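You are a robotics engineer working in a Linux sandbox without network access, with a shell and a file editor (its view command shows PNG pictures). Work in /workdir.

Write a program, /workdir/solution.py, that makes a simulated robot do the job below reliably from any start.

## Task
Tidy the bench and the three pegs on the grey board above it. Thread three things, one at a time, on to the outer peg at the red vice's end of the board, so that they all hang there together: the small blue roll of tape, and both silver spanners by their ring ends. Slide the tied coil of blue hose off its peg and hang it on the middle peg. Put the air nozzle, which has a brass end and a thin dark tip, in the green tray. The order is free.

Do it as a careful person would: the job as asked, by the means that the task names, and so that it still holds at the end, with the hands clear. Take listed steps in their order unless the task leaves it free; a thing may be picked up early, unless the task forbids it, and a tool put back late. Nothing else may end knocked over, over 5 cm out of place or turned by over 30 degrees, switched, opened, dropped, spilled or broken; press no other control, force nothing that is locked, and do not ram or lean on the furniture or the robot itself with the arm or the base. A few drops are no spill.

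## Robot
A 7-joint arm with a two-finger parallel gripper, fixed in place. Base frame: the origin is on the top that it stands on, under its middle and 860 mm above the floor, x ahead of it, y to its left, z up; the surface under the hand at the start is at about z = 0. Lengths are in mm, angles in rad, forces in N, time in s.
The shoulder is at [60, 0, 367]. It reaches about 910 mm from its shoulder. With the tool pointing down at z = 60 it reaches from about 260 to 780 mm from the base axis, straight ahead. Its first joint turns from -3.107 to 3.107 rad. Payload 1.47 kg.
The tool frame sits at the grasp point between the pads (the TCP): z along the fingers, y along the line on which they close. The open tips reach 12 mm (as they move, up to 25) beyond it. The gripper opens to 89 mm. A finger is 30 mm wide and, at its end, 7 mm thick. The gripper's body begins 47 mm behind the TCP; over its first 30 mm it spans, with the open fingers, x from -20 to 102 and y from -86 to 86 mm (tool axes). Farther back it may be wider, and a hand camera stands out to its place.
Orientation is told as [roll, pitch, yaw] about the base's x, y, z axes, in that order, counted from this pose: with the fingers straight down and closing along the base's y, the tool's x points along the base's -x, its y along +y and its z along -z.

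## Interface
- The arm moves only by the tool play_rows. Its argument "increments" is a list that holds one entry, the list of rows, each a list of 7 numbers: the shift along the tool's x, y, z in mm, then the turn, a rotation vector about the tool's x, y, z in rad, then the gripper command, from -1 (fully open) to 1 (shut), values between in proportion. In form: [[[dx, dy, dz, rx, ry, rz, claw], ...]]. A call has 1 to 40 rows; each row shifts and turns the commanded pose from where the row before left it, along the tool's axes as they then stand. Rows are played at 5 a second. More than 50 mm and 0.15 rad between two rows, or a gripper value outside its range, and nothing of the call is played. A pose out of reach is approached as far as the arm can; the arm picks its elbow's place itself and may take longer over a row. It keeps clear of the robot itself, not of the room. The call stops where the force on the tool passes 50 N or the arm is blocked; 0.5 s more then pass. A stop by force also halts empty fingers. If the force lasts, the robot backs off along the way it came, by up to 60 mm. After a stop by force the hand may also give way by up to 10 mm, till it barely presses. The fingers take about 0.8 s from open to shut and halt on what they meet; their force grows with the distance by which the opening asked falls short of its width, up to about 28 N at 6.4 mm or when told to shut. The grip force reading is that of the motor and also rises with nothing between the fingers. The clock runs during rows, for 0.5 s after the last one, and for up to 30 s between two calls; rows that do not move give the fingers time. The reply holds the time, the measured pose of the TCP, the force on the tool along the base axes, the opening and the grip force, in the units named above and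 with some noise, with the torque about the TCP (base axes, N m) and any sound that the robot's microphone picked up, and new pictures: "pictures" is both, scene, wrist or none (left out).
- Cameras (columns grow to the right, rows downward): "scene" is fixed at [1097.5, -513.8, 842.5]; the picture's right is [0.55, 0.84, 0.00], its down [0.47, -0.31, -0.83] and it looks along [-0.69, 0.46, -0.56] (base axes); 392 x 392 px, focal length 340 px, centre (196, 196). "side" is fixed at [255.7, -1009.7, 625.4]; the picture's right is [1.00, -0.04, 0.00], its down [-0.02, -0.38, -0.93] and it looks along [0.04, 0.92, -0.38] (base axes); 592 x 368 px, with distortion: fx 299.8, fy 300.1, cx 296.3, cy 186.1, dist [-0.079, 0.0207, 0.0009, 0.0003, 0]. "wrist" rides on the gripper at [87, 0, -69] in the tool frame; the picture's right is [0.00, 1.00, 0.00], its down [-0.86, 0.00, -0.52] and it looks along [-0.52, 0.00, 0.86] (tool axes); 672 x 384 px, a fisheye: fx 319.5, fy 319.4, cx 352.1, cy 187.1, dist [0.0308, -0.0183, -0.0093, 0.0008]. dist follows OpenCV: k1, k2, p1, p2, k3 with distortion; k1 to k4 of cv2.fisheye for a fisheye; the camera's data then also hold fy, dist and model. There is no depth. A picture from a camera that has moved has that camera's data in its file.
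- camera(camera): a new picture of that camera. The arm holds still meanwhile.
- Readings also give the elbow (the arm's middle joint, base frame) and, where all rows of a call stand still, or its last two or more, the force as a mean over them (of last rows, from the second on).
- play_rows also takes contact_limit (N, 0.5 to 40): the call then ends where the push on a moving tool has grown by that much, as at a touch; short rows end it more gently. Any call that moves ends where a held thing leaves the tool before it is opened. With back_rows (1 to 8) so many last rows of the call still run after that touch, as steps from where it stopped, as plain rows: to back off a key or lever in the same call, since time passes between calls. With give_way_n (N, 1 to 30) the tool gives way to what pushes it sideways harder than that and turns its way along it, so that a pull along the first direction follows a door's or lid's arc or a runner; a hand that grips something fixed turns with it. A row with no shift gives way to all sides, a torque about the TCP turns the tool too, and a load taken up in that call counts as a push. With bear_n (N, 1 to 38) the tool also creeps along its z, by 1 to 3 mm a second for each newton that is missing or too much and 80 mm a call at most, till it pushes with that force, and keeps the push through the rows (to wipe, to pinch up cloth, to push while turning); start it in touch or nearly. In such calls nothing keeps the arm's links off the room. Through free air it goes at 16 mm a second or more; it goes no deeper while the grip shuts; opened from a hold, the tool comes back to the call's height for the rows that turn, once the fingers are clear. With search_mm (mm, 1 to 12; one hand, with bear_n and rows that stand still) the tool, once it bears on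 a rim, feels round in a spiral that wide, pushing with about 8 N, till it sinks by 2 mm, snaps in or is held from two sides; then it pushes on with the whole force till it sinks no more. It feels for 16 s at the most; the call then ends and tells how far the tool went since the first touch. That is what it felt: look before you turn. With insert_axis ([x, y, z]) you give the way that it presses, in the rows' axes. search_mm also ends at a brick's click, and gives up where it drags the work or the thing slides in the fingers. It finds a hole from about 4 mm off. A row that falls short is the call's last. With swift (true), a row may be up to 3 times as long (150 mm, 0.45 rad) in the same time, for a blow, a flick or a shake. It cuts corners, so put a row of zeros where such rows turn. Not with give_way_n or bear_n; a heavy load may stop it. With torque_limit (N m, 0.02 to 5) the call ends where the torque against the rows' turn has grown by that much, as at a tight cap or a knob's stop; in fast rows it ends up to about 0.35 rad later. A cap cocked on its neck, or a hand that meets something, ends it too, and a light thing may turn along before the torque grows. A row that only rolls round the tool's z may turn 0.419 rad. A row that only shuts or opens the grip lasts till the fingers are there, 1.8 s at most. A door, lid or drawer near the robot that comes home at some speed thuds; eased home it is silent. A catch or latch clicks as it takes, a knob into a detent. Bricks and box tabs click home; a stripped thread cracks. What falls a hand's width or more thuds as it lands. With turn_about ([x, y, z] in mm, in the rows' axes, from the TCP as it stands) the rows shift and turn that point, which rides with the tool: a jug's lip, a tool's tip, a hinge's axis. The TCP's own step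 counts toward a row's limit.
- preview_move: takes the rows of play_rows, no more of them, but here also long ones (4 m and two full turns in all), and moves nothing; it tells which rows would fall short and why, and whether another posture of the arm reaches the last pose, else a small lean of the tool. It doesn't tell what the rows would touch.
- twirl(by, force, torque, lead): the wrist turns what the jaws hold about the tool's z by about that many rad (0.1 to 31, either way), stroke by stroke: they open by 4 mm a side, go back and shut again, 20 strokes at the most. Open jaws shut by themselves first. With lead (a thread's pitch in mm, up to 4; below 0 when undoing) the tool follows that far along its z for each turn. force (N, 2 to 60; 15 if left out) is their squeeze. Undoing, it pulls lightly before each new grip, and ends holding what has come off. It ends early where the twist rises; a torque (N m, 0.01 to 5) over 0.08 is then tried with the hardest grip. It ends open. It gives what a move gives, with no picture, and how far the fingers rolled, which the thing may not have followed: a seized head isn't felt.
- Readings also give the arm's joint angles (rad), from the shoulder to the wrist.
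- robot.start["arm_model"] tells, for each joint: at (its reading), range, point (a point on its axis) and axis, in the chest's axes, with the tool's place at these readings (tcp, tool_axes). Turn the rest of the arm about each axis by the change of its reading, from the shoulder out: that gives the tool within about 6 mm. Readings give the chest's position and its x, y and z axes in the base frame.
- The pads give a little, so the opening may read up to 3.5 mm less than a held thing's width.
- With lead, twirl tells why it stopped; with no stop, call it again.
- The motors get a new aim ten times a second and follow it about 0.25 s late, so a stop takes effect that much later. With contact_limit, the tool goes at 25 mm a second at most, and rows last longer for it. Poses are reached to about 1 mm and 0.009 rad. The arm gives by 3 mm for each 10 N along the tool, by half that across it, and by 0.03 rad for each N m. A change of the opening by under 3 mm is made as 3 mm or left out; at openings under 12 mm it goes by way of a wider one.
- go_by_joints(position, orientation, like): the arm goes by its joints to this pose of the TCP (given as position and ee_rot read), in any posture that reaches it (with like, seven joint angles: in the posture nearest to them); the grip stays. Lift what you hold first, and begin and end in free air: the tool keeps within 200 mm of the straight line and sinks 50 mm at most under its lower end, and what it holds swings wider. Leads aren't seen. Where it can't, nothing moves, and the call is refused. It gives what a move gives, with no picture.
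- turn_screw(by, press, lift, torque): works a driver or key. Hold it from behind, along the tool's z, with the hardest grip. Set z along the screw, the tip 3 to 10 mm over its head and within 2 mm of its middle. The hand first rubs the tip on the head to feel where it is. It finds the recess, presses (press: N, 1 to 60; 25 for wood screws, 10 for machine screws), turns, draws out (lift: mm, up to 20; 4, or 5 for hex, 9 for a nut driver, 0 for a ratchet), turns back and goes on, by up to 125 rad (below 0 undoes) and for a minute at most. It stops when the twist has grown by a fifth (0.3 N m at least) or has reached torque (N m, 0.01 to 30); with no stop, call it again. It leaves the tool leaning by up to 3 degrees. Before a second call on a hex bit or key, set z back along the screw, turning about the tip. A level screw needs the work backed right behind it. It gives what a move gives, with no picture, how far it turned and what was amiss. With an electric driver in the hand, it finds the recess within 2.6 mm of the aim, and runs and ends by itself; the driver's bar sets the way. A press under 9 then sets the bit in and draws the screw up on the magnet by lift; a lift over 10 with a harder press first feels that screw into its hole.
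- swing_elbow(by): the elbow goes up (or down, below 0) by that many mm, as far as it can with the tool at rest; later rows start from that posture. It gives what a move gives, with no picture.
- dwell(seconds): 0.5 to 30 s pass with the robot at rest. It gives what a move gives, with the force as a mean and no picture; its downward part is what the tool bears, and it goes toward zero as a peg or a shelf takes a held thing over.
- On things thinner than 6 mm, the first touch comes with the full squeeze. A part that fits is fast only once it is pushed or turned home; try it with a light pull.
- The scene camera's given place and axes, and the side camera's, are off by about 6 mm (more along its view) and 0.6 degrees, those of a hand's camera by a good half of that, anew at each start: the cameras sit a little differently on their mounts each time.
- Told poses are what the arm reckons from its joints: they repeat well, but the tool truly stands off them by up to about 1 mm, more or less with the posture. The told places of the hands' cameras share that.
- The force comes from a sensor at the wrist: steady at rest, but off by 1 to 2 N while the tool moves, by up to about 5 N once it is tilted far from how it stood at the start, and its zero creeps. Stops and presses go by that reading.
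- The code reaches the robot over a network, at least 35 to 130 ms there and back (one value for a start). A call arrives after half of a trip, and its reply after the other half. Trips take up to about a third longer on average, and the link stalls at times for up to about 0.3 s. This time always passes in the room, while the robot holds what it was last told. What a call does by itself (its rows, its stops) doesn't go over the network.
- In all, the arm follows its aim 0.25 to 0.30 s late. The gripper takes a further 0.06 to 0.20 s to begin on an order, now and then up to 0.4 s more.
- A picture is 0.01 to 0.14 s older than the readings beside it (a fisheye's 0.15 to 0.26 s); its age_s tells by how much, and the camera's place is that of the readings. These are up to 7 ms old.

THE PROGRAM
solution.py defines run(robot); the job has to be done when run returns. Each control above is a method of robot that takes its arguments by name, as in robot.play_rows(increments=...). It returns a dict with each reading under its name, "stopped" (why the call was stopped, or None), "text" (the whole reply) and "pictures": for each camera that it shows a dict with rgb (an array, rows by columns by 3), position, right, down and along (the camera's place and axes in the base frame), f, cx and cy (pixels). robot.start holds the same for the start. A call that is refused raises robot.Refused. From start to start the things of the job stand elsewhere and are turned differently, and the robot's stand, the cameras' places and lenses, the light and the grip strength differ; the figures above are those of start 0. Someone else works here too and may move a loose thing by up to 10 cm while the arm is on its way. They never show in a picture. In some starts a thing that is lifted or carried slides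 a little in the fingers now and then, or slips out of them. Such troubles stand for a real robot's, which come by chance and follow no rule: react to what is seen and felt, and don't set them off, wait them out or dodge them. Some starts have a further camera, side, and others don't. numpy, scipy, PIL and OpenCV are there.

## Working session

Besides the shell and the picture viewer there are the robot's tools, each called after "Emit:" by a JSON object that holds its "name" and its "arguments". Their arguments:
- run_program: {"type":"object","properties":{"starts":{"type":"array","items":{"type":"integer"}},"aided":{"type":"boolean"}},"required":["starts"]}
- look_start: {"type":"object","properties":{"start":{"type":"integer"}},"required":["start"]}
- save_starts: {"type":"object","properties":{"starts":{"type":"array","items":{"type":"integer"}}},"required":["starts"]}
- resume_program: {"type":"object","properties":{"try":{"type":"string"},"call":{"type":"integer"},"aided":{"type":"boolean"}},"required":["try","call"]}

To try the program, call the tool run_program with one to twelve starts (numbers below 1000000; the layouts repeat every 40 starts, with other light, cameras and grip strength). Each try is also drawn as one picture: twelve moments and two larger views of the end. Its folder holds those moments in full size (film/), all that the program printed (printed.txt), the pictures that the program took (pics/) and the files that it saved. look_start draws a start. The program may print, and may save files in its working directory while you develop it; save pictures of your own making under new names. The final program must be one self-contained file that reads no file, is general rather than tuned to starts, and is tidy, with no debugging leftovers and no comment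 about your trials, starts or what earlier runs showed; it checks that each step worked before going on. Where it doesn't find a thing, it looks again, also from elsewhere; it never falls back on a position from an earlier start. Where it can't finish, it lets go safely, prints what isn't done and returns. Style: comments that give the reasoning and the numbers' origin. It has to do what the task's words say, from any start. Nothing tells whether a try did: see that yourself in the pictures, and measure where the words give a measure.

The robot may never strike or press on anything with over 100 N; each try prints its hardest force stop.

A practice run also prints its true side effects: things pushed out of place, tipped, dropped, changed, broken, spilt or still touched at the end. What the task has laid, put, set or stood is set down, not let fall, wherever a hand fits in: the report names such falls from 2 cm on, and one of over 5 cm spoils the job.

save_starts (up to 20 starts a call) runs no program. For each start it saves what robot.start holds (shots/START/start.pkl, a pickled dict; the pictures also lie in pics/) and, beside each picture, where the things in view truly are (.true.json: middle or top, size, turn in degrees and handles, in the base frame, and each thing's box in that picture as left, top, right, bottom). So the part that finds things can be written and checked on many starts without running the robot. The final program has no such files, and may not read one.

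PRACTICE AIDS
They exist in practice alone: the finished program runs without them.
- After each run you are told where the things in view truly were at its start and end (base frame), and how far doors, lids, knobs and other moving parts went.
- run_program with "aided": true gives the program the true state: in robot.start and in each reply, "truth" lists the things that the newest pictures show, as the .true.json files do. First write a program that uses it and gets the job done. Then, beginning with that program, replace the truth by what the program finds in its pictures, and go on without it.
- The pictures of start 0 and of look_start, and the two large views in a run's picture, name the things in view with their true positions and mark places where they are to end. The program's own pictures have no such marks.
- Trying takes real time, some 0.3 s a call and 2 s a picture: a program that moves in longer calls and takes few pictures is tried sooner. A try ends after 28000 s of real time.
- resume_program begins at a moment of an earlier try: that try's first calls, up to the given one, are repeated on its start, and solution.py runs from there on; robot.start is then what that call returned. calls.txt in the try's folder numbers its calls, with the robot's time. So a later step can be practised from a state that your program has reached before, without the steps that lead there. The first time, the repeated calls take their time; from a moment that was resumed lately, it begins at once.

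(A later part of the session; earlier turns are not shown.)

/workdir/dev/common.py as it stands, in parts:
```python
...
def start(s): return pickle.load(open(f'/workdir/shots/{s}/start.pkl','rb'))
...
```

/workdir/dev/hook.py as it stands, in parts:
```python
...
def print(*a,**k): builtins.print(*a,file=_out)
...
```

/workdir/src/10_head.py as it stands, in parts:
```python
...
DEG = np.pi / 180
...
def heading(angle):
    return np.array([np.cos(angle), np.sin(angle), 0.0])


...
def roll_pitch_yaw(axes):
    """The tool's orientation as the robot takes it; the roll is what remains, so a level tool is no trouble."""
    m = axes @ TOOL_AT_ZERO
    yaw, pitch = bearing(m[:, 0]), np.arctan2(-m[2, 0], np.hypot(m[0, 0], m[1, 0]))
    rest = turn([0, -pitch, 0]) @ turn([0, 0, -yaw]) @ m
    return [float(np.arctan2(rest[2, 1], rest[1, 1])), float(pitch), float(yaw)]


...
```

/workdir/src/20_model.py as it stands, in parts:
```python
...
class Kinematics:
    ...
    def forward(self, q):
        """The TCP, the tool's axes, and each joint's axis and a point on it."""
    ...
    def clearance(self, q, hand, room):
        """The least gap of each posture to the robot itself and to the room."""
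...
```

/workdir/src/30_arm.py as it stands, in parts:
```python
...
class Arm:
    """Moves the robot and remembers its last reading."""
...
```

```bash
cd /workdir; cat src/40_view.py src/50_board.py
```

```text
# ---------------------------------------------------------------------------------- pictures

CAMERA = np.array([87.0, 0.0, -69.0])  # the hand camera's place in the tool frame


def chroma(rgb):
    """Brightness, greenness and blueness as logarithms: shade shifts only the first, a cast all alike."""
    r, g, b = np.moveaxis(np.log(rgb + 6.0), -1, 0)  # the 6 keeps the grain of dark parts small
    return g, g - (r + b) / 2, b - r


class View:
    """A picture of the hand's fisheye camera, with the tool's pose and opening at that time."""

    def __init__(self, picture, pose, opening, mount, cast):
        self.picture, self.pose, self.opening = picture, pose, opening
        self.rgb = picture["rgb"].astype(np.float32)
        self.focal = np.array([picture["f"], picture["fy"]])
        self.centre = np.array([picture["cx"], picture["cy"]])
        self.light, green, blue = chroma(cv2.GaussianBlur(self.rgb, (0, 0), 0.7))
        self.green, self.blue = green - np.float32(cast[0]), blue - np.float32(cast[1])
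        self.remount(mount)

    def remount(self, mount):
        """Corrects the told place of the camera by a shift and a turn in the tool's axes."""
        u, _, v = np.linalg.svd(np.array([self.picture[k] for k in ("right", "down", "along")]))
        self.position = self.picture["position"] + self.pose[1] @ mount[:3]
        self.axes = u @ v @ turn(self.pose[1] @ mount[3:]).T

    def stretch(self, angle):
        k, a = self.picture["dist"], angle * angle
        return 1 + a * (k[0] + a * (k[1] + a * (k[2] + a * k[3])))

    def project(self, points):
        q = (points - self.position) @ self.axes.T
        radius = np.hypot(q[..., 0], q[..., 1]) + 1e-9
        angle = np.minimum(np.arctan2(radius, q[..., 2]), 1.35)  # beyond the lens's circle anyway
        return self.centre + self.focal * q[..., :2] * (angle * self.stretch(angle) / radius)[..., None]

    def rays(self, pixels):
        xy = (np.asarray(pixels, float) - self.centre) / self.focal
        angle = radius = np.linalg.norm(xy, axis=-1, keepdims=True) + 1e-9
        for _ in range(6):
            angle = radius / self.stretch(np.minimum(angle, 1.35))
        return np.concatenate([np.sin(angle) * xy / radius, np.cos(angle)], -1) @ self.axes

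    def on_plane(self, pixels, point, normal):
        rays = self.rays(pixels)
        return self.position + rays * (np.dot(point - self.position, normal) / (rays @ normal))[..., None]

    def sample(self, image, points):
        """The values of an image of this view's size where the points show; zero outside it."""
        pixels = self.project(points).astype(np.float32)
        values = cv2.remap(image, pixels.reshape(-1, *pixels.shape[-2:]), None, cv2.INTER_LINEAR)
        return values.reshape(pixels.shape[:-1] + image.shape[2:])

    def of_tool(self, points):
        return self.pose[0] + points @ self.pose[1].T

    def scale(self, point):
        """Pixels to a mm at that point."""
        return self.focal[0] / np.linalg.norm(point - self.position)

    def shows(self):
        """1 where the picture shows the room, 0 on the hand and outside the lens's circle."""
        mask = np.zeros(self.light.shape, np.uint8)
        cv2.circle(mask, tuple(int(c) for c in self.centre), int(1.06 * self.focal[0]), 1, -1)
        for *centre, radius in hand_spheres(self.opening):
            if centre[0] < 30:  # the camera does not see itself; 4 mm are added for its unknown mount
                point = self.of_tool(np.array(centre))
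                cv2.circle(mask, tuple(int(c) for c in self.project(point)), int((radius + 4) * self.scale(point)), 0, -1)
        return mask.astype(np.float32)


def colour_cast(picture, pose, opening):
    """The greenness and blueness of the fingers' pads, which are a neutral grey."""
    view = View(picture, pose, opening, np.zeros(6), (0, 0))
    pads = view.of_tool(np.array([[x, side * opening / 2, z] for x in range(-9, 10, 2)
                                  for side in (-1, 1) for z in range(-24, 5, 2)]))
    return np.median(view.sample(view.green, pads)), np.median(view.sample(view.blue, pads))


class Eye:
    """Takes the hand camera's pictures and keeps what is known of its mount and colours."""

    def __init__(self, arm):
        self.arm, self.mount = arm, np.zeros(6)
        self.cast = colour_cast(arm.reading["pictures"]["wrist"], arm.pose, arm.opening)

    def last(self):
        return View(self.arm.reading["pictures"]["wrist"], self.arm.pose, self.arm.opening, self.mount, self.cast)

    def look(self):
        self.arm.rest(pictures="wrist")  # a picture is up to 0.26 s old, so the arm first comes to rest
        return self.last()


def camera_pose(place, azimuth, pitch):
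    """The tool's pose with its camera at that place, uppermost, and the fingers that far below level."""
    axes = turn(UP * azimuth) @ turn([0, pitch, 0]) @ tool_axes(heading(0), UP)
    return place - axes @ CAMERA, axes


def ramp(values, zero, one):
    return np.clip((values - zero) / (one - zero), 0, 1).astype(np.float32)


def peak(scores):
    """The highest score and its place (column, row), refined by a parabola in each direction."""
    row, column = np.unravel_index(np.argmax(scores), scores.shape)
    place = []
    for line, i in ((scores[row], column), (scores[:, column], row)):
        a, b, c = line[i - 1:i + 2] if 0 < i < len(line) - 1 else (0, 1, 0)
        place.append(i + 0.5 * (a - c) / min(a - 2 * b + c, -1e-9))
    return float(scores[row, column]), np.array(place)


# ----------------------------------------------------------------- finding the coil and pegs

COIL_RADIUS = 61.0        # to the middle of its bundle of turns
COIL_SAG = 54.0           # from a peg's axis down to the centre of the coil on it
ROD_RADIUS = 3.0          # a peg is a round rod,
ROD_LENGTH = 70.0         # level for this long from the board to its bend,
TIP_LENGTH = 15.0         # with a tip
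TIP_SLOPE = 37 * DEG      # that is turned up


def hose_pixels(view):
    """The hose is the bluest thing about: 0.95 to 1.4, against 0.15 for the board."""
    return (view.blue > 0.6) & (view.shows() > 0)


def miss_circle(view, rays, centre, normal, radius):
    """By how far each ray passes the circle, and at which of its 120 points."""
    across = unit(np.cross(normal, UP))
    points = circle(centre, radius, across, np.cross(normal, across), 120) - view.position
    squared = (points ** 2).sum(1) - (rays @ points.T) ** 2
    return np.sqrt(np.maximum(squared.min(1), 1e-6)), squared.argmin(1)


def fit_coil(sightings, centre, yaw):
    """Fits an upright ring to rays of hose; gives its centre, its normal's bearing and how much of it shows."""
    def misses(x):
        return [miss_circle(view, rays, x[:3], heading(x[3]), COIL_RADIUS) for view, rays in sightings]

    fit = optimize.least_squares(lambda x: np.concatenate([m for m, _ in misses(x)]), [*centre, yaw],
                                 loss="cauchy", f_scale=8.0, x_scale=[1, 1, 1, 0.02], diff_step=1e-4, max_nfev=40)
    miss, where = (np.concatenate(part) for part in zip(*misses(fit.x)))
    shown = len(set(where[miss < 8] // 4)) / 30
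    return fit.x[:3], fit.x[3], shown * np.mean(miss < 8)


def hose_rays(view, mask):
    pixels = np.argwhere(mask)[:, ::-1]
    return view.rays(pixels[::max(1, len(pixels) // 400)])


def find_coil(view):
    """The coil's centre and the level direction into the board behind it, or None."""
    hose = hose_pixels(view)
    closed = cv2.dilate(hose.astype(np.uint8), np.ones((13, 13), np.uint8))  # bridges the ties
    contours, tree = cv2.findContours(closed, cv2.RETR_CCOMP, cv2.CHAIN_APPROX_NONE)
    best = (0.8, None)
    for contour, (_, _, _, parent) in zip(contours, tree[0] if contours else []):
        if parent < 0 or cv2.contourArea(contour) < 500:
            continue
        rim = cv2.drawContours(np.zeros_like(closed), [contour], 0, 1, 44)
        rays = hose_rays(view, hose & (rim > 0))
        middle = unit(view.rays(contour[:, 0]).mean(0))
        centre = view.position + middle * COIL_RADIUS / np.percentile(np.linalg.norm(rays - middle, axis=1), 90)
        for guess in (-0.7, 0.0, 0.7):
            at, yaw, quality = fit_coil([(view, rays)], centre, bearing(middle) + guess)
            into = heading(yaw) * np.sign(heading(yaw) @ middle)
            # Through the coil shows the bluish grey board, and it hangs well above the bench.
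            behind = view.sample(view.blue, circle(at, 30, np.cross(into, UP), UP))
            if quality > best[0] and at[2] > 200 and abs(np.median(behind) - 0.13) < 0.15:
                best = (quality, (at, into))
    return best[1]


def refit_coil(views, centre, into, within=16):
    """The coil again, from the hose that shows near where it is thought to be."""
    sightings = []
    for view in views:
        rays = hose_rays(view, hose_pixels(view))
        rays = rays[miss_circle(view, rays, centre, into, COIL_RADIUS)[0] < within] if len(rays) else rays
        if len(rays) > 40:
            sightings.append((view, rays))
    if not sightings:
        return centre, into, 0.0
    centre, yaw, quality = fit_coil(sightings, centre, bearing(into))
    return centre, heading(yaw), quality


def off_the_board(view):
    """0 on the plain board, 1 on what differs from it in brightness or, like bare steel, in hue."""
    light, _, blue = chroma(cv2.medianBlur(view.picture["rgb"], 61).astype(np.float32))
    warmer = cv2.GaussianBlur(blue - chroma(view.rgb)[2], (0, 0), 1.2)
    return np.maximum(ramp(np.abs(view.light - light), 0.04, 0.24), ramp(warmer, 0.04, 0.13))


def tip_direction(into):
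    return -into * np.cos(TIP_SLOPE) + UP * np.sin(TIP_SLOPE)


def match_peg(view, odd, bend, into, within, rod=30.0):
    """Where the bend of a peg shows, by the outline of its tip and that much rod; and a score of up to 1."""
    across = np.cross(into, UP)
    at = view.project(bend)
    half = int(1.3 * (rod + 8) * view.scale(bend)) + 6

    def outline(radius, longer):
        image = np.zeros((8 * half + 4, 8 * half + 4), np.uint8)  # drawn four times as fine
        for axis, length in ((into, rod), (tip_direction(into), TIP_LENGTH + longer)):
            rims = [circle(end, radius, across, np.cross(axis, across), 20) for end in (bend, bend + axis * length)]
            corners = (view.project(np.vstack(rims)) - at + half + 0.5) * 4 - 0.5
            cv2.fillConvexPoly(image, cv2.convexHull(np.round(corners * 16).astype(np.int32)), 255, shift=4)
        return cv2.resize(image, None, fx=0.25, fy=0.25, interpolation=cv2.INTER_AREA).astype(np.float32)

    inside = outline(ROD_RADIUS, 0)
    beside = outline(2 * ROD_RADIUS, ROD_RADIUS) - inside
    reach = int(within * view.scale(bend)) + 2
    if not (0 <= at[0] < odd.shape[1] and 0 <= at[1] < odd.shape[0]):
        return 0.0, at
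    window = cv2.getRectSubPix(odd, (2 * (half + reach) + 1,) * 2, tuple(map(float, at)))
    score, place = peak(cv2.matchTemplate(window, inside / inside.sum() - beside / beside.sum(), cv2.TM_CCORR))
    return score, at + place - reach


def pegs_beside(views, coil, into):
    """Rough bends of the free pegs on either side of the coil, nearest first.

    The rods are level, so in a level plane at their height they show as bars at the same place
    from every viewpoint.
    """
    across = np.cross(into, UP)
    steps, depths, heights = np.arange(-440.0, 441, 2), np.arange(-80.0, 111, 2), np.arange(40.0, 71, 2)
    grid = coil + heights[:, None, None, None] * UP + depths[:, None, None] * into + steps[:, None] * across
    seen = np.minimum.reduce([view.sample(off_the_board(view) * view.shows(), grid) for view in views])
    bars = ndimage.uniform_filter(seen, (1, 31, 3))
    bars -= np.maximum(np.roll(bars, 7, 2), np.roll(bars, -7, 2))
    bars[:, :, np.abs(steps) < COIL_RADIUS + 25] = 0
    along = bars.max((0, 1))
    found = []
    for k in np.flatnonzero((along > 0.45) & (along == ndimage.maximum_filter1d(along, 41))):
        i, j = np.unravel_index(np.argmax(bars[:, :, k]), bars.shape[:2])
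        found.append(grid[i, j, k] - into * 42)  # the bar's middle is this far from the bend
    return sorted(found, key=lambda bend: np.linalg.norm(bend - coil))


def fit_pegs(views, bends, into, mount):
    """Fits two pegs' bends to the views, and with them the camera's mount unless that is given.

    Gives the bends, the way into the board, the mount and, for each peg, its misses in mm in the views that showed it.
    """
    odd = [off_the_board(view) for view in views]
    # The mount is said to be off by some 3.5 mm and 0.35 degrees.
    spread = np.repeat([3.5, 0.35 * DEG], 3) * (1 if mount is None else 1e-3)
    bends, given = np.array(bends), np.zeros(6) if mount is None else mount
    mount = given
    for within, rod in ((16, 55.0), (5, 30.0), (3, 30.0)):
        sightings = []
        for (view, image), k in itertools.product(zip(views, odd), range(len(bends))):
            view.remount(mount)
            score, pixel = match_peg(view, image, bends[k], into, within, rod)
            if score > 0.45:
                sightings.append((view, k, pixel))

        def misses(x):
            for view in views:
                view.remount(given + x[:6] * spread)
            at = x[6:].reshape(-1, 3)
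            return np.array([(view.project(at[k]) - pixel) / view.scale(at[k]) for view, k, pixel in sightings])

        def cost(x):  # a sighting is good to 0.4 mm; the last part only holds a peg that nothing showed
            return np.concatenate([misses(x).ravel() / 0.4, x[:6], (x[6:] - bends.ravel()) / 50])

        x = optimize.least_squares(cost, np.concatenate([(mount - given) / spread, bends.ravel()]), loss="soft_l1", f_scale=2).x
        off = [np.linalg.norm(miss) for miss in misses(x)]
        bends, mount = x[6:].reshape(-1, 3), given + x[:6] * spread
        into = unit(np.cross(UP, bends[-1] - bends[0]))  * np.sign(np.cross(UP, bends[-1] - bends[0]) @ into)
    return bends, into, mount, [[o for o, s in zip(off, sightings) if s[1] == k] for k in range(len(bends))]



class Board:
    """The bends of the three pegs, the coil's own first, and the level direction into the board."""

    def __init__(self, bends, into):
        self.bends, self.into = np.array(bends), into
        self.across = np.cross(into, UP) * np.sign(np.cross(into, UP) @ (bends[-1] - bends[0]))

    def gaps(self, centres, near):
        """Distances to the board and its pegs; unless near, also to all that may hang on them."""
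        axes = np.column_stack([self.across, self.into, UP])
        points, pegs = (centres - self.bends[0]) @ axes, (self.bends - self.bends[0]) @ axes
        # An air line comes down about 200 mm beyond the coil's peg and 30 mm before the bends.
        gaps = [np.hypot(np.maximum(points[..., 0] + 170, 0), np.maximum(-60 - points[..., 1], 0))]
        if near:
            boxes = [(peg + [-3, -15, -3], peg + [3, ROD_LENGTH, 12]) for peg in pegs]
        else:
            boxes = [([-75, -15, -175], pegs[-1] + [75, ROD_LENGTH, 20])]
        gaps += [np.linalg.norm(points - np.clip(points, *box), axis=-1) for box in boxes]
        return np.minimum.reduce(gaps + [(ROD_LENGTH if near else 30) - points[..., 1]])
```

```bash
cd /workdir; cat src/60_bench.py src/70_grips.py
```

```text
# ------------------------------------------------------------- finding the things on the bench

BENCH_HUE = (0.155, 0.08)  # the greenness and blueness of the bench's mat
RING_X = 74.4              # from a spanner's middle to the middle of its ring
RING_RADII = (7.3, 10.5)
TAPE_RADII = (16.0, 20.0, 31.0)  # its bore, its card core, its outside


def material(view, name):
    """How much each pixel looks like that material, from 0 to 1; the limits lie between the things' hues."""
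    green, blue = view.green - BENCH_HUE[0], view.blue - BENCH_HUE[1]
    if name.startswith("not "):
        return 1 - material(view, name[4:])
    if name == "backdrop":  # bright things bleed their hue a pixel into the bench
        return cv2.dilate(material(view, "green"), np.ones((3, 3)))
    if name == "bare":
        return material(view, "green") * ramp(green, 0.14, 0.08)
    return {"green": lambda: ramp(green, -0.09, -0.04) * ramp(np.abs(blue), 0.25, 0.12),
            "tray": lambda: ramp(green, 0.04, 0.12) * ramp(np.abs(blue), 0.35, 0.2),
            "grey": lambda: ramp(green, -0.04, -0.11) * ramp(np.abs(blue + 0.1), 0.4, 0.25),
            "blue": lambda: ramp(blue, 0.2, 0.4),
            "brass": lambda: ramp(blue, -0.25, -0.5) * ramp(green, -0.45, -0.3),
            "red": lambda: ramp(green, -0.45, -0.6) * ramp(blue, -0.5, -0.8)}[name]()


def bar(x, y, start, end, half_width):
    """The distance from a bar along x, below zero inside it; the outlines below are such distances."""
    return np.maximum(np.maximum(start - x, x - end), np.abs(y) - half_width)


def annulus(x, y, inner, outer):
    return np.abs(np.hypot(x, y) - (inner + outer) / 2) - (outer - inner) / 2


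def spanner_outline(x, y):
    head = np.maximum(np.hypot(x + 73.5, y) - 14.5, -bar(x, y, -100, -70, 6.5))
    return np.minimum.reduce([annulus(x - RING_X, y, *RING_RADII), head, bar(x, y, -66, 66, 6.3 - x / 55)])


def tape_outline(x, y):
    return np.hypot(x, y) - TAPE_RADII[2]


def nozzle_outline(x, y):
    return np.minimum.reduce([bar(x, y, 38, 50, 8), bar(x, y, -27, 40, 6), bar(x, y, -51, 0, 2)])


def tray_outline(x, y):
    return bar(x, y, -55, 55, 50)


def round_about(outline, near, far, side=0):
    """A band along an outline; with a side, only on its left (1) or right (-1)."""
    return lambda x, y: np.maximum.reduce([near - outline(x, y), outline(x, y) - far, -side * y - 9 * (side == 0)])


class Shape:
    """A kind of thing as it lies: x runs along it, toward a spanner's ring or the nozzle's brass end.

    Each part is (material, outline, heights); it looks the same again after a turn by period.
    """

    def __init__(self, name, outline, radius, thickness, period, parts):
        self.name, self.outline, self.radius, self.thickness = name, outline, radius, thickness
        self.period, self.parts = period, parts

    def spheres(self):
        """Spheres that cover it, in its own frame."""
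        size = max(self.thickness / 2, 7)
        x, y = np.mgrid[-self.radius:self.radius + 1:size, -2 * size:2.1 * size:size].reshape(2, -1)
        return np.array([(u, v, self.thickness / 2, size) for u, v in zip(x, y) if self.outline(u, v) < 0])


SPANNER = Shape("spanner", spanner_outline, 98, 9, 2 * np.pi, [
    ("grey", lambda x, y: spanner_outline(x, y) + 20 * (np.abs(x) > 58), [6]),
    ("grey", lambda x, y: spanner_outline(x, y) + 20 * (np.abs(x) < 45), [6]),
    ("backdrop", round_about(spanner_outline, 1.5, 8, 1), [6]),
    ("backdrop", round_about(spanner_outline, 1.5, 8, -1), [6])])
TAPE = Shape("tape", tape_outline, 48, 19, 0, [
    ("blue", lambda x, y: annulus(x, y, *TAPE_RADII[1:]), [19]),
    ("not blue", lambda x, y: annulus(x, y, 10, TAPE_RADII[1]), [19]),
    ("not blue", round_about(tape_outline, 3, 12), [0, 19])])
NOZZLE = Shape("nozzle", nozzle_outline, 62, 16, 2 * np.pi, [
    ("brass", lambda x, y: bar(x, y, 13, 50, 6), [9]), ("grey", lambda x, y: bar(x, y, -27, 11, 5), [8]),
    ("backdrop", round_about(nozzle_outline, 2, 9), [8])])
TRAY = Shape("tray", tray_outline, 86, 30, np.pi, [
    ("tray", round_about(tray_outline, -12, 0), [2, 30]), ("not tray", round_about(tray_outline, 0, 10), [2, 30])])


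def lying(position, yaw):
    """The frame of a thing that lies on the bench."""
    return np.array([position[0], position[1], 0.0]), turn(UP * yaw)


def in_sight(view, points):
    """1 where the points are in the picture and hidden neither by the hand nor by the robot's plate."""
    seen = view.sample(view.shows(), points)
    for z in PLATE[:, 2]:
        share = (z - points[..., 2:]) / (view.position[2] - points[..., 2:] + 1e-6)
        xy = (points + (view.position - points) * share)[..., :2]
        seen[(xy > PLATE[0, :2]).all(-1) & (xy < PLATE[1, :2]).all(-1) & (np.abs(share[..., 0] - 0.5) < 0.5)] = 0
    return seen


def shape_scores(view, shape, frame, reach, pitch, angles):
    """How well the shape fits, by angle, y and x about that frame: the product of its parts' fits."""
    half = int(shape.radius / pitch)
    steps = np.arange(-half - int(reach / pitch), half + int(reach / pitch) + 1) * pitch
    grid = frame[0] + steps[:, None, None] * frame[1][:, 1] + steps[:, None] * frame[1][:, 0]
    x, y = np.meshgrid(*[np.arange(-half, half + 1) * pitch] * 2)
    scores = 1
    for name, outline, heights in shape.parts:
        planes = np.array([grid + z * frame[1][:, 2] for z in heights])
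        seen, image = in_sight(view, planes).min(0), view.sample(material(view, name), planes)
        # A tall thing stands only where it shows both at its foot and at its top.
        image = seen * (image.max(0) if name.startswith("not ") else image.min(0))
        fits = []
        for cos, sin in zip(np.cos(angles), np.sin(angles)):
            mask = ramp(outline(x * cos + y * sin, y * cos - x * sin), pitch / 2, -pitch / 2)
            match, shown = (cv2.matchTemplate(i, mask / mask.sum(), cv2.TM_CCORR) for i in (image, seen))
            fits.append((match + 0.1 * (1 - shown)) / (shown + 0.2 * (1 - shown)))  # a hidden part counts half
        scores = scores * np.array(fits)
    return scores


def refine(view, shape, frame, reach=10):
    """The shape's score and frame, found within that reach and 8 degrees of the given one."""
    angles = np.arange(-8, 9, 2) * DEG if shape.period else np.zeros(1)
    scores = shape_scores(view, shape, frame, reach, 1.0, angles)
    _, (k, _) = peak(scores.max((1, 2))[None])
    score, place = peak(scores[int(round(k))])
    angle = np.interp(k, np.arange(len(angles)), angles)
    return score, (frame[0] + frame[1][:, :2] @ (place - reach), frame[1] @ turn(UP * angle))


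def find_lying(view, shape, near=None, reach=520):
    """The things of that shape on the bench as (score, frame), best first."""
    origin = lying(view.position if near is None else near, 0)
    angles = np.arange(0, shape.period + 1e-3, 6 * DEG)
    scores = shape_scores(view, shape, origin, reach, 3.0, angles)
    best, found = scores.max(0), []
    places = np.argwhere((best > 0.25) & (best == ndimage.maximum_filter(best, 21)))
    for row, column in sorted(places, key=lambda place: -best[tuple(place)])[:4]:
        position = origin[0][:2] + 3.0 * (np.array([column, row]) - len(best) // 2)
        found.append(refine(view, shape, lying(position, angles[scores[:, row, column].argmax()])))
    return sorted([f for f in found if f[0] > 0.3], key=lambda f: -f[0])


def displacement(shape, was, now):
    """The least move, in the base frame, that brings a lying thing from one frame to the other."""
    angle = bearing(now[1][:, 0]) - bearing(was[1][:, 0])
    angle = (angle + shape.period / 2) % shape.period - shape.period / 2 if shape.period else 0.0
    return now[0] - turn(UP * angle) @ was[0], turn(UP * angle)


def fit_ring(view, held):
    """The frame of a held spanner in the tool's, from the edges of its ring; and a score of up to 1.

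    Between the pads it can slide along itself and pivot; the small shift aside takes up the camera's error.
    """
    image = cv2.GaussianBlur(np.log(view.rgb + 12), (0, 0), 0.8)
    angles = np.arange(0, 360, 7.5) * DEG
    radial = np.array([heading(a) for a in angles])
    camera = compose(invert(compose(view.pose, held)), (view.position, view.axes))[0] - [RING_X, 0, 0]
    facing, free, top = radial @ camera > 9, np.cos(angles) > -0.75, UP * SPANNER.thickness
    # The rim of the hole, its far rim where the wall inside shows, and the outline but for the shank.
    normals = np.vstack([radial, radial[radial @ camera < -9], radial[free]])
    edges = np.vstack([RING_RADII[0] * radial + top, RING_RADII[0] * radial[radial @ camera < -9],
                       (RING_RADII[1] * radial + top * ~facing[:, None])[free]]) + [RING_X, 0, 0]
    pinch, best = np.array([0, 0, tip_reach(12) - 3]), np.zeros(3)
    for spans, steps in (((20, 4, 24), (0.8, 0.8, 4)), ((2.4, 0.8, 4), (0.2, 0.2, 1))):
        slides, asides, pivots = (b + np.arange(-span, span + 0.01, step) for b, span, step in zip(best, spans, steps))
        shifts = np.array([[slide, aside, 0] for slide in slides for aside in asides])
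        results = []
        for pivot in pivots:
            spin = turn([0, pivot * DEG, 0])
            frame = compose((pinch - spin @ pinch, spin), held)
            origin, axes = compose(view.pose, frame)
            outer, inner = (view.sample(image, origin + (shifts[:, None] + edges + side * normals) @ axes.T)
                            for side in (0.45, -0.45))
            scores = np.tanh(np.linalg.norm(outer - inner, axis=-1) / 0.3).mean(1) - 0.001 * abs(pivot)
            k = np.argmax(scores)
            results.append((scores[k], [*shifts[k, :2], pivot], compose(frame, (shifts[k], np.eye(3)))))
        score, best, frame = max(results, key=lambda result: result[0])
    return score, frame


def spanners_hanging(view, bend, into):
    """For how many mm along a peg something hangs down from it, as a view from the side shows it."""
    depths, drops = np.arange(-15.0, ROD_LENGTH + 12), np.arange(60.0, 125, 2)  # below where the tape ends
    points = bend + depths[:, None, None] * into - drops[:, None] * UP
    return int((view.sample(off_the_board(view), points).mean(1) > 0.45).sum())


def tape_hanging(view, bend, into):
    """How much of the tape's blue face shows on a peg, from 0 to 1."""
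    middle = bend - UP * (TAPE_RADII[0] - ROD_RADIUS)
    face = circle(middle, np.mean(TAPE_RADII[1:]), np.cross(into, UP), UP)
    points = face + np.arange(-10.0, ROD_LENGTH, 3)[:, None, None] * into
    return float(view.sample(material(view, "blue"), points).mean(1).max())


class Bench:
    """What may stand on the bench: the space through which no view has yet shown bare mat."""

    CELL, LAYER, REACH = 8.0, 15.0, 960.0

    def __init__(self):
        steps, heights = np.arange(-self.REACH, self.REACH, self.CELL), np.arange(3.0, TRANSIT_Z + 60, self.LAYER)
        self.points = np.stack(np.meshgrid(steps, steps, heights, indexing="ij"), -1)
        self.ground = self.points[:, :, 0]
        self.solid = self.points[..., 2] < TRANSIT_Z - 10
        self.bare = np.zeros(self.ground.shape[:2], bool)  # as the newest view of each place showed it
        self.vice = (5000.0, None)  # the largest red patch so far: its area in square mm, and its middle

    def add(self, view):
        patches = ndimage.label(view.sample(material(view, "red"), self.points[:, :, 3]) > 0.5)[0]
        largest = patches == 1 + np.argmax(np.bincount(patches.ravel(), minlength=2)[1:])
        if largest.sum() * self.CELL ** 2 > self.vice[0]:
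            self.vice = (largest.sum() * self.CELL ** 2, self.ground[largest].mean(0))
        bare = material(view, "bare") * view.shows()
        if bare.max() > 0.8:  # the gauge's column has the mat's hue, but is darker
            bare = cv2.erode(bare * (view.light > np.median(view.light[bare > 0.8]) - 0.4), np.ones((3, 3)))
        points = self.points[self.solid]
        pixels = np.round(view.project(points)).astype(int)
        inside = ((pixels >= 0) & (pixels < bare.shape[::-1])).all(1) & (points[:, 2] < view.position[2])
        self.solid[self.solid] = ~inside | (bare[tuple((pixels * inside[:, None]).T[::-1])] < 0.8)
        seen = in_sight(view, self.ground) > 0.9
        self.bare[seen] = view.sample(material(view, "bare"), self.ground)[seen] > 0.6

    def top(self):
        """The cells of the bench's top: the hull of the largest bare patch, as the floor has green specks."""
        patches = ndimage.label(ndimage.binary_opening(~self.solid[:, :, 0], np.ones((5, 5))))[0]
        cells = np.argwhere(patches == 1 + np.argmax(np.bincount(patches.ravel(), minlength=2)[1:]))
        top = np.zeros(patches.shape, np.uint8)
        if len(cells):
            cv2.fillConvexPoly(top, cv2.convexHull(cells[:, ::-1].astype(np.int32)), 1)
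        return ndimage.binary_erosion(top, iterations=3)

    def clutter(self, known):
        """A function that gives the gaps of spheres to all that may stand there.

        Known things are (shape, frame, the height to which it counts).
        """
        xy = self.ground[..., :2]
        counts = self.top() & self.solid[:, :, 0] & ~((xy > PLATE[0, :2] - 25) & (xy < PLATE[1, :2] + 25)).all(-1)
        solid = self.solid & counts[..., None]
        for shape, frame, height in known:
            near = shape.outline(*np.moveaxis((self.ground - frame[0]) @ frame[1][:, :2], -1, 0)) < 14
            solid[near] &= self.points[0, 0, :, 2] < height
        # Space that was only ever seen against the floor floats; real things rise from the top.
        solid = ndimage.binary_propagation(solid & (self.points[..., 2] < self.LAYER), np.ones((3, 3, 3)), solid)
        solid = np.flip(np.logical_or.accumulate(np.flip(solid, 2), 2), 2)
        size = np.array([self.CELL, self.CELL, self.LAYER])
        solid[0, 0, 0] = True  # the distances need something to be counted from
        distance = ndimage.distance_transform_edt(~solid, size) - ndimage.distance_transform_edt(solid, size)
        return lambda centres, radii: ndimage.map_coordinates(
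            distance, np.moveaxis((centres - self.points[0, 0, 0]) / size, -1, 0), order=1, mode="nearest") - radii

    def free_places(self, radius):
        """Points of the bench with that much bare mat all round, or the roomiest that there are."""
        room = ndimage.distance_transform_edt(self.bare & self.top(), self.CELL)[::4, ::4]
        return self.ground[::4, ::4][room >= min(radius, 0.8 * room.max())]

# ------------------------------------------------------- ways to grip, to put down and to hang

TOOL_DOWN = np.diag([1.0, -1.0, -1.0])  # the tool's axes in the frame of a thing that it grips from above
WIDTHS = {SPANNER: (7, 17), NOZZLE: (7, 20), TAPE: (54, 66)}  # the opening reads so on a good grip


class Way:
    """A straight-line path of the tool, what it costs, and the shape of the hand on it."""

    def __init__(self, cost, path, hand, **notes):
        self.cost, self.path, self.hand = cost, path, hand
        self.postures = []
        vars(self).update(notes)

    def spheres(self):
        poses = self.path[:1] + through(self.path, 60, 1.0)
        return np.array([position + self.hand[:, :3] @ axes.T for position, axes in poses]), self.hand[:, 3]


def carried(shape, held):
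    """The spheres of a thing whose frame in the tool's is held."""
    spheres = shape.spheres()
    return np.column_stack([held[0] + spheres[:, :3] @ held[1].T, spheres[:, 3]])


def held_as(shape, along, lean, flipped):
    """The frame, in the tool's, of a thing gripped that far along it by fingertips 1 mm above the bench.

    A lean above zero points the fingers toward the camera's side, and one corner of them comes lowest.
    """
    axes = turn(UP * np.pi * flipped) @ TOOL_DOWN @ turn([0, lean, 0])
    tip = tip_reach(np.mean(WIDTHS[shape]))
    pinch = axes @ [-np.clip(lean / (30 * DEG), -1, 1) * 12, 0, tip]
    lowest = min((axes @ [x, 0, tip])[2] for x in (-15, 15))
    return invert((np.array([along - pinch[0], 0, 1 - lowest]), axes))


def grips(shape):
    """Ways to hold a thing, as (cost, its frame in the tool's, whether it can be hung or laid so)."""
    # A spanner is hung with its ring on the camera's side, far enough from the fingers to be seen
    # whole. The nozzle's brass end is the better one to see.
    alongs = {SPANNER: (20, 35, 5, -15, -45), NOZZLE: (0, 22, -17), TAPE: (0,)}[shape]
    for (k, along), lean, flipped in itertools.product(enumerate(alongs), (0, 15, -15, 30, -30, 45, 57), (0, 1)):
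        if not (flipped and shape is TAPE):
            fit = shape is not SPANNER or (not flipped and along > 0 and lean >= -15)
            yield 0.4 * k + abs(lean) / 20 + 0.7 * flipped, held_as(shape, along, lean * DEG, flipped), fit


def approaches(pose, back, hand, board):
    """Paths down to a pose on the bench, with their costs; back is the way that the fingers leave it."""
    # At the top the camera has to see what lies below, so the fingers lean a little toward its side.
    axes = pose[1] @ turn([0, max(0, 8 * DEG - np.arcsin(pose[1][2, 0])), 0])
    height = TRANSIT_Z + 25 - (hand[:, :3] @ axes[2] - hand[:, 3]).min()

    def above(low):
        return np.array([*low[0][:2], height]), axes

    near = moved(pose, 70 * back)
    yield 0.0, [above(near), near, pose]
    if board and board.gaps(above(near)[0], False) < 160:  # the hand comes in under the pegs
        yield 0.3, [moved(above(near), -100 * board.into), near, pose]
    if np.linalg.norm(pose[0][:2]) < 330:  # a thing that reaches under the plate is first drawn out
        out = 70 * unit((pose[0] - np.clip(pose[0], PLATE[0], PLATE[1])) * [1, 1, 0] + 1e-3 * pose[0] * [1, 1, 0])
        low = moved(pose, 12 * UP)
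        yield 0.6, [above(moved(near, out)), moved(near, out), moved(low, out), low, pose]


def ways_to_grip(shape, frame, board):
    """The ways to grip a lying thing; a bar that is met askew turns to the closing pads."""
    skews = np.arange(0, 360, 20) if shape is TAPE else np.array([0, 20, -20, 40, -40])
    for (cost, held, fit), skew in itertools.product(grips(shape), skews * DEG):
        askew = 0 if shape is TAPE else abs(skew)
        opening = min(WIDTHS[shape][1] / np.cos(askew) + 30 * np.tan(askew) + 16, OPEN - 4)
        grip = invert(held)  # the thing turns about the place where it is pinched
        pivot = np.array([(grip[0] + grip[1][:, 2] * tip_reach(10))[0] * (askew > 0), 0, 0])
        on_thing = compose((pivot - turn(UP * skew) @ pivot, turn(UP * skew)), grip)
        pose = compose(frame, on_thing)
        hand = np.vstack([hand_spheres(opening), carried(shape, held)])
        for extra, path in approaches(pose, -pose[1][:, 2], hand, board):
            yield Way(cost + extra + askew / (12 * DEG) + 3 * (not fit), path, hand,
                      held=held, fit=fit, opening=opening)


def ways_to_put(shape, held, frames, board):
    """The ways to bring a held thing straight down to one of these (cost, frame)."""
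    opening = WIDTHS[shape][1] + 8
    hand = np.vstack([hand_spheres(opening), carried(shape, held)])
    for cost, frame in frames:
        for extra, path in approaches(compose(frame, invert(held)), UP, hand, board):
            yield Way(cost + extra, path, hand, frame=frame, held=held, opening=opening)


def places_in_tray(tray):
    """The nozzle is as long as the tray is wide, so it goes along a diagonal; being round, it may be rolled."""
    for diagonal, aside, roll, pitch in itertools.product((42, 138, 222, 318), (0, 6, -6),
                                                          (0, 15, -15, 30, -30, 42, -42), (0, 9, -9)):
        axes = tray[1] @ turn(UP * (diagonal + aside) * DEG) @ turn([0, pitch * DEG, 0]) @ turn([roll * DEG, 0, 0])
        middle = tray[0] + UP * (11 + 50 * np.sin(abs(pitch) * DEG))  # the floor is 3 thick, the nozzle's radius 8
        yield abs(aside) / 10 + abs(roll) / 15 + abs(pitch) / 5, (middle - 8 * axes[:, 2], axes)


def tray_gaps(tray, centres):
    """Distances to the tray's walls."""
    x, y, z = np.moveaxis((centres - tray[0]) @ tray[1], -1, 0)
    return np.hypot(np.maximum(np.abs(tray_outline(x, y) + 1.5) - 1.5, 0), np.maximum(z - TRAY.thickness, 0))


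def hole_in(shape, held):
    """The frame of a held thing's hole: x points up when it hangs, z back out of the board."""
    return compose(held, (np.array([RING_X if shape is SPANNER else 0, 0, shape.thickness / 2]), np.eye(3)))


def threading(hole, bend, into, depth, roll=0.0):
    """The tool's poses that lead a hole along a peg's axis, from before the board to that far behind the bend.

    The hole is square to the rod, nearly so to the tip, and halfway between at the bend.
    """
    tip, level = tip_direction(into), tool_axes(-into, UP) @ turn(UP * roll)
    across = np.cross(UP, into)
    stations = [(bend - 75 * into + 30 * UP, 0), (bend + (TIP_LENGTH + 16) * tip, 30), (bend + (TIP_LENGTH - 5) * tip, 30),
                (bend + 0.5 * UP, 18), (bend + 8 * into, 5), (bend + depth * into, 0)]
    return [compose((point, turn(across * pitch * DEG) @ level), invert(hole)) for point, pitch in stations]
```

```bash
cd /workdir; cat dev/hook.py dev/v.py dev/common.py; ls runs; ls runs/009_start34; cat runs/009_start34/log.txt | cut -c1-220 | head -80
```

```text
# ---- DEV HOOKS
import pickle, sys, time, traceback
np.set_printoptions(suppress=True, precision=1, linewidth=200)
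_views=[]; _stack=[]; _J=[None]
def _say(*a): print('%6.1f'%(_J[0].arm.reading.get('time',0) if _J[0] else 0),' '*len(_stack),*a,flush=True)
def _short(x):
    if isinstance(x,Shape): return x.name
    if isinstance(x,Way): return 'Way(%.1f end=%s z=%s n=%d)'%(x.cost,x.path[-1][0],np.round(x.path[-1][1][:,2]*100),len(x.path))
    if isinstance(x,tuple) and len(x)==2 and isinstance(x[1],np.ndarray) and x[1].shape==(3,3): return '%s/%.0f'%(x[0],bearing(x[1][:,0])/DEG)
    if isinstance(x,(tuple,list)): return '['+' '.join(_short(y) for y in x[:3])+']'
    if callable(x) or isinstance(x,(View,dict)) or hasattr(x,'__next__'): return ''
    if isinstance(x,float): return '%.2f'%x
    return str(x)
def _wrap(cls,name,args=True,pre=False):
    f=getattr(cls,name) if cls else globals()[name]
    def g(*a,**k):
        s=name+'('+(' '.join(_short(x) for x in a[1 if cls else 0:]) if args else '')+')'
        if pre: _say('>',s)
        _stack.append(name); t=time.process_time()
        try: r=f(*a,**k)
        except Exception as e:
            _stack.pop(); _say('!',s,repr(e)); raise
        _stack.pop(); t=time.process_time()-t
        if not pre or r is not None: _say(s,'=',_short(r),'cpu%.0f'%t if t>3 else '')
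        return r
    setattr(cls,name,g) if cls else globals().__setitem__(name,g)
_look=Eye.look
def look(self):
    v=_look(self); _views.append(dict(tag='/'.join(_stack),picture=v.picture,pose=v.pose,opening=v.opening,mount=self.mount,cast=self.cast,held=_J[0].held,truth=self.arm.reading.get('truth'),time=self.arm.reading['time'],board=_J[0].board and (_J[0].board.bends.copy(),_J[0].board.into))); return v
Eye.look=look
_play=Arm.play
def play(self,rows,**o):
    r=_play(self,rows,**o)
    if r: _say('stop:',r[:70],'F',self.force,'at',self.pose[0])
    return r
Arm.play=play
_swing=Arm.swing
def swing(self,goal):
    a=self.joints
    try: _swing(self,goal)
    finally:
        if np.abs(self.joints-goal).max()>0.06: _say('SWING from',a.round(2).tolist(),'to',goal.round(2).tolist(),'got',self.joints.round(2).tolist(),self.pose[0])
Arm.swing=swing
_init=Job.__init__
def init(self,robot): _J[0]=self; _init(self,robot)
Job.__init__=init
for n in 'find_board measure_peg move_coil survey pick tidy_nozzle hang lay_aside recover thread choose_peg'.split():
    if hasattr(Job,n): _wrap(Job,n,pre=True)
for n in 'spot settle look_at_coil nozzle_in_tray'.split(): _wrap(Job,n)
for n in 'begin'.split(): _wrap(Job,n,False)
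for n in 'fit_ring'.split():
    if n in globals(): _wrap(None,n,False)
_fit=fit_pegs
def fit_pegs(*a):
    r=_fit(*a); _say('pegs',r[0].tolist() and np.round(r[0],1).tolist(),'%.1f'%(bearing(r[1])/DEG),'mount',r[2][:3],np.round(r[2][3:]/DEG,2).tolist(),[np.round(m,1).tolist() for m in r[3]]); return r
_cg=Job.check_grip
def check_grip(self):
    h=self.held; r=_cg(self); _say('grip',self.shape.name,r,'w',self.arm.opening,'moved',self.held[0]-h[0],turn_between(h[1],self.held[1])/DEG); return r
Job.check_grip=check_grip
_sv=Job.survey
def survey(self,*a):
    _sv(self,*a); _say('seen',{k.name:['%.2f '%s+_short(f) for s,f in v] for k,v in self.seen.items()},'vice',self.bench.vice)
Job.survey=survey
import builtins,io
_out=io.StringIO()
def print(*a,**k): builtins.print(*a,file=_out)
_run=run
def run(robot):
    try: _run(robot)
    except Exception: print('CRASH',traceback.format_exc()[-900:])
    finally:
        pickle.dump(_views,open('views.pkl','wb')); _say('END views',len(_views),'cpu %.0f'%time.process_time())
        open('log.txt','w').write(_out.getvalue())
        L=_out.getvalue().splitlines()
        builtins.print('\n'.join(l[:170] for l in L if 'CRASH' in l or (' ! ' in l and not any(l[l.index('Fail') if 'Fail' in l else 0:]==m[m.index('Fail') if 'Fail' in m else 0:] and l[:6]==m[:6] for m in L[:L.index(l)])) or 'END' in l or 'ot done' in l)[-900:])
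exec(open('/workdir/dev/common.py').read())
def views(run):
    out=[]
    for d in pickle.load(open(glob.glob(f'/workdir/runs/{run}/views.pkl')[0],'rb')):
        v=View(d['picture'],d['pose'],d['opening'],d['mount'],d['cast']); v.d=d; v.tag=d['tag']; out.append(v)
    return out
def label(im,t):
    im=np.ascontiguousarray(np.clip(im,0,255).astype(np.uint8)); cv2.putText(im,t,(4,16),0,0.55,(255,255,0),1); return im
if __name__=='__main__' and sys.argv[0].endswith('v.py'):
    V=views(sys.argv[1])
    if len(sys.argv)==2: print(' '.join('%d:%s@%.0f'%(i,v.tag.split('/')[-1],v.d['time']) for i,v in enumerate(V)))
    else: save('/workdir/dev/a.png',[label(V[int(i)].rgb*1.2,i+' '+V[int(i)].tag) for i in sys.argv[4:]],int(sys.argv[2]),float(sys.argv[3]))
import glob,pickle,json,sys,os,time
for f in sorted(glob.glob('/workdir/src/*.py')): exec(compile(open(f).read(),f,'exec'))
np.set_printoptions(suppress=True,precision=2,linewidth=170)
def pose_of(r): return np.array(r['position'],float),Rotation.from_euler('xyz',r['ee_rot']).as_matrix()@TOOL_AT_ZERO
def start(s): return pickle.load(open(f'/workdir/shots/{s}/start.pkl','rb'))
def truth(s):
    T={}
    for f in glob.glob(f'/workdir/shots/{s%40}/pics/*.true.json'):
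        for t in json.load(open(f))['things']: T[(t['name'],tuple(t.get('centre',t.get('top'))))]=t
    out={}
    for k,t in sorted(T.items()): out.setdefault(k[0],[]).append(t)
    return out
def dataset():
    for f in sorted(glob.glob('/workdir/runs/00[56]*/data.pkl')):
        s=int(f.split('start')[1].split('/')[0]); tr,d=pickle.load(open(f,'rb'))
        cast=colour_cast(*d[0][1:4])
        yield s,[(tag,View(p,pose,op,np.zeros(6),cast)) for tag,p,pose,op,q in d]
def save(name,ims,cols,sc=1):
    ims=[np.clip(i,0,255).astype(np.uint8) for i in ims]; ims=[i if i.ndim==3 else np.dstack([i]*3) for i in ims]
    if sc!=1: ims=[cv2.resize(i,None,fx=sc,fy=sc,interpolation=cv2.INTER_AREA if sc<1 else cv2.INTER_CUBIC) for i in ims]
    h=max(i.shape[0] for i in ims); w=max(i.shape[1] for i in ims)
    ims=[cv2.copyMakeBorder(i,0,h-i.shape[0]+2,0,w-i.shape[1]+2,0) for i in ims]
    while len(ims)%cols: ims.append(np.zeros_like(ims[0]))
    cv2.imwrite(name,np.vstack([np.hstack(ims[i:i+cols]) for i in range(0,len(ims),cols)])[:,:,::-1])
003_start33
004_start23
005_start34
006_start11
006_start17
006_start20
006_start26
006_start27
006_start28
006_start29
006_start39
006_start4
006_start7
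006_start8
006_start9
007_start33
008_start17
008_start27
008_start33
008_start34
009_start34
calls.txt
film
film.png
log.txt
pics
printed.txt
solution.py
views.pkl
   0.0  > find_board()
   7.6   SWING from [1.57, -0.5, -0.76, 1.44, -0.38, 2.05, -2.45] to [1.58, -0.81, -0.4, 2.14, 0.65, 0.63, -2.01] got [0.52, -0.19, -0.02, 1.57, -1.83, -1.29, 0.76] [226.2 374.5 742. ]
   7.6   SWING from [0.52, -0.19, -0.02, 1.57, -1.83, -1.29, 0.76] to [1.05, -0.66, -0.03, 2.2, -0.07, -1.04, -0.41] got [0.52, -0.19, -0.02, 1.57, -1.83, -1.29, 0.76] [226.2 374.5 742. ]
   7.6   SWING from [0.52, -0.19, -0.02, 1.57, -1.83, -1.29, 0.76] to [1.59, -1.12, -0.05, 2.84, 1.68, -0.79, -1.57] got [0.52, -0.19, -0.02, 1.57, -1.83, -1.29, 0.76] [226.2 374.5 742. ]
   7.6   SWING from [1.57, -0.5, -0.76, 1.44, -0.38, 2.05, -2.45] to [1.59, -1.12, -0.05, 2.84, 1.68, -0.79, -1.57] got [0.52, -0.19, -0.02, 1.57, -1.83, -1.29, 0.76] [226.2 374.5 742. ]
  15.9   pegs [[533.4, 236.7, 462.0], [648.1, 123.6, 460.7]] 45.4 mount [ 0. -0.  0.] [0.0, 0.0, -0.0] [[0.3, 0.3], [0.2, 0.3]]
  15.9   > measure_peg(2 [ ])
  19.1    SWING from [-0.53, -0.03, 0.07, 2.4, -1.51, -1.22, 0.79] to [-0.1, 0.22, 0.2, 2.59, -0.37, -1.24, 0.08] got [-0.83, 0.39, 0.93, 2.46, -1.0, -1.1, 0.02] [529.9 226.4 445.5]
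  19.1   ! measure_peg(2 [ ]) Failed('the force on the tool passed its limit at 82 N (the readings are from after the stop); the commanded pose is now the measured one')
  19.1  ! find_board() Failed('the force on the tool passed its limit at 82 N (the readings are from after the stop); the commanded pose is now the measured one')
CRASH _board
    return self.measure_peg(2, views)
           ~~~~~~~~~~~~~~~~^^^^^^^^^^
  File "solution.py", line 1627, in g
    try: r=f(*a,**k)
           ~^^^^^^^^
  File "solution.py", line 1191, in measure_peg
    if len(close) < 5 and self.visit(pose, near=True):
                          ~~~~~~~~~~^^^^^^^^^^^^^^^^^
  File "solution.py", line 1108, in visit
    return self.arm.travel(self.arm.postures([pose], room), room)
           ~~~~~~~~~~~~~~~^^^^^^^^^^^^^^^^^^^^^^^^^^^^^^^^^^^^^^^
  File "solution.py", line 375, in travel
    self.swing(q)
    ~~~~~~~~~~^^^
  File "solution.py", line 1647, in swing
    try: _swing(self,goal)
         ~~~~~~^^^^^^^^^^^
  File "solution.py", line 365, in swing
    raise Failed(self.reading["stopped"])
<run_path>.Failed: the force on the tool passed its limit at 82 N (the readings are from after the stop); the commanded pose is now the measured one

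  19.1  END views 3 cpu 1
```

```bash
cd /workdir; cat runs/009_start34/calls.txt | cut -c1-330 | head -30; python3 - <<'E'
exec(open('/workdir/dev/common.py').read())
s=start(34); print(s['arm_model']['range'], s['joint angles'])
E
grep -c SWING runs/*/log.txt
```

```text
1 0.8 s play_rows
2 2.5 s play_rows
3 7.6 s go_by_joints
4 10.5 s go_by_joints
5 11.3 s play_rows
6 13.3 s go_by_joints
7 15.1 s go_by_joints
8 15.9 s play_rows
9 17.0 s play_rows
10 19.1 s go_by_joints
[[-3.05433, 3.05433], [-2.02458, 2.05949], [-3.05433, 3.05433], [-0.05236, 3.15905], [-3.05433, 3.05433], [-1.65806, 3.10669], [-3.05433, 3.05433]] [1.571, -0.503, -0.757, 1.435, -0.384, 2.054, -2.449]
runs/008_start17/log.txt:0
runs/008_start27/log.txt:0
runs/008_start33/log.txt:0
runs/008_start34/log.txt:0
runs/009_start34/log.txt:5
```

```bash
cd /workdir; cat > dev/exp1.py <<'E'

import pickle
def run(robot):
    arm=Arm(robot); m=arm.model; rng=np.random.default_rng(1)
    into=heading(45.4*DEG)
    def room(c,r): return np.minimum(420-c@into, c[...,2]-280)-r
    out=[]
    hand=arm.hand()
    while len(out)<110:
        here=arm.joints
        goal=np.clip(here+rng.normal(0,0.55,7),m.low,m.high)
        q=np.linspace(here,goal,21)
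        c=m.clearance(q,hand,room)
        if c[1:].min()<min(10,c[0]): continue
        path=m.forward(q)[0]
        aside=np.linalg.norm(path-np.linspace(path[0],path[-1],21),axis=1).max()
        if aside>150 or min(path[0,2],path[-1,2])-path[:,2].min()>30: continue
        tcp,tool=(x[0] for x in m.forward(goal)[:2])
        try:
            arm.reading=robot.go_by_joints(position=tcp.tolist(),orientation=roll_pitch_yaw(tool),like=goal.tolist()); t=arm.reading['text']
        except robot.Refused as e: t='REFUSED '+str(e)
        out.append((here,goal,arm.joints,t,aside,c.min()))
    pickle.dump(out,open('exp.pkl','wb'))
E
cat src/10_head.py src/20_model.py src/30_arm.py dev/exp1.py > solution.py
```

```text
(no output)
```

Emit:
{"name": "run_program", "arguments": {"starts": [34]}}

```text
start 34: the program ran to its end; ended at 208 s after 110 calls; force stops 0; side effects: none; picture: runs/010_start34/film.png
truly, at the start (base frame, mm): insulating tape middle [327.0, -131.0, 10.0], turned -149.0 degrees; right peg top [672.0, 149.0, 463.0], turned -45.0 degrees; spanner middle [169.0, 77.0, 4.0], turned 158.0 degrees; spanner middle [428.0, -109.0, 4.0], turned -45.0 degrees; tied hose coil middle [447.0, 377.0, 405.0], turned -45.0 degrees; middle peg top [559.0, 262.0, 463.0], turned -45.0 degrees; brass air nozzle middle [542.0, 213.0, 7.0], turned 150.0 degrees; green pass tray middle [260.0, -372.0, 15.0], turned 87.0 degrees
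truly, at the end (base frame, mm): insulating tape middle [327.0, -131.0, 10.0], turned -149.0 degrees; right peg top [672.0, 149.0, 463.0], turned -45.0 degrees; spanner middle [169.0, 77.0, 4.0], turned 158.0 degrees; spanner middle [428.0, -109.0, 4.0], turned -45.0 degrees; tied hose coil middle [447.0, 377.0, 405.0], turned -45.0 degrees; middle peg top [559.0, 262.0, 463.0], turned -45.0 degrees; brass air nozzle middle [542.0, 213.0, 7.0], turned 150.0 degrees; green pass tray middle [260.0, -372.0, 15.0], turned 87.0 degrees
truly, parts that move: gauge plunger slides from 0 (shut) to 40 (open) mm: -0 at the start, -0 to -0 on the way, -0 at the end
```

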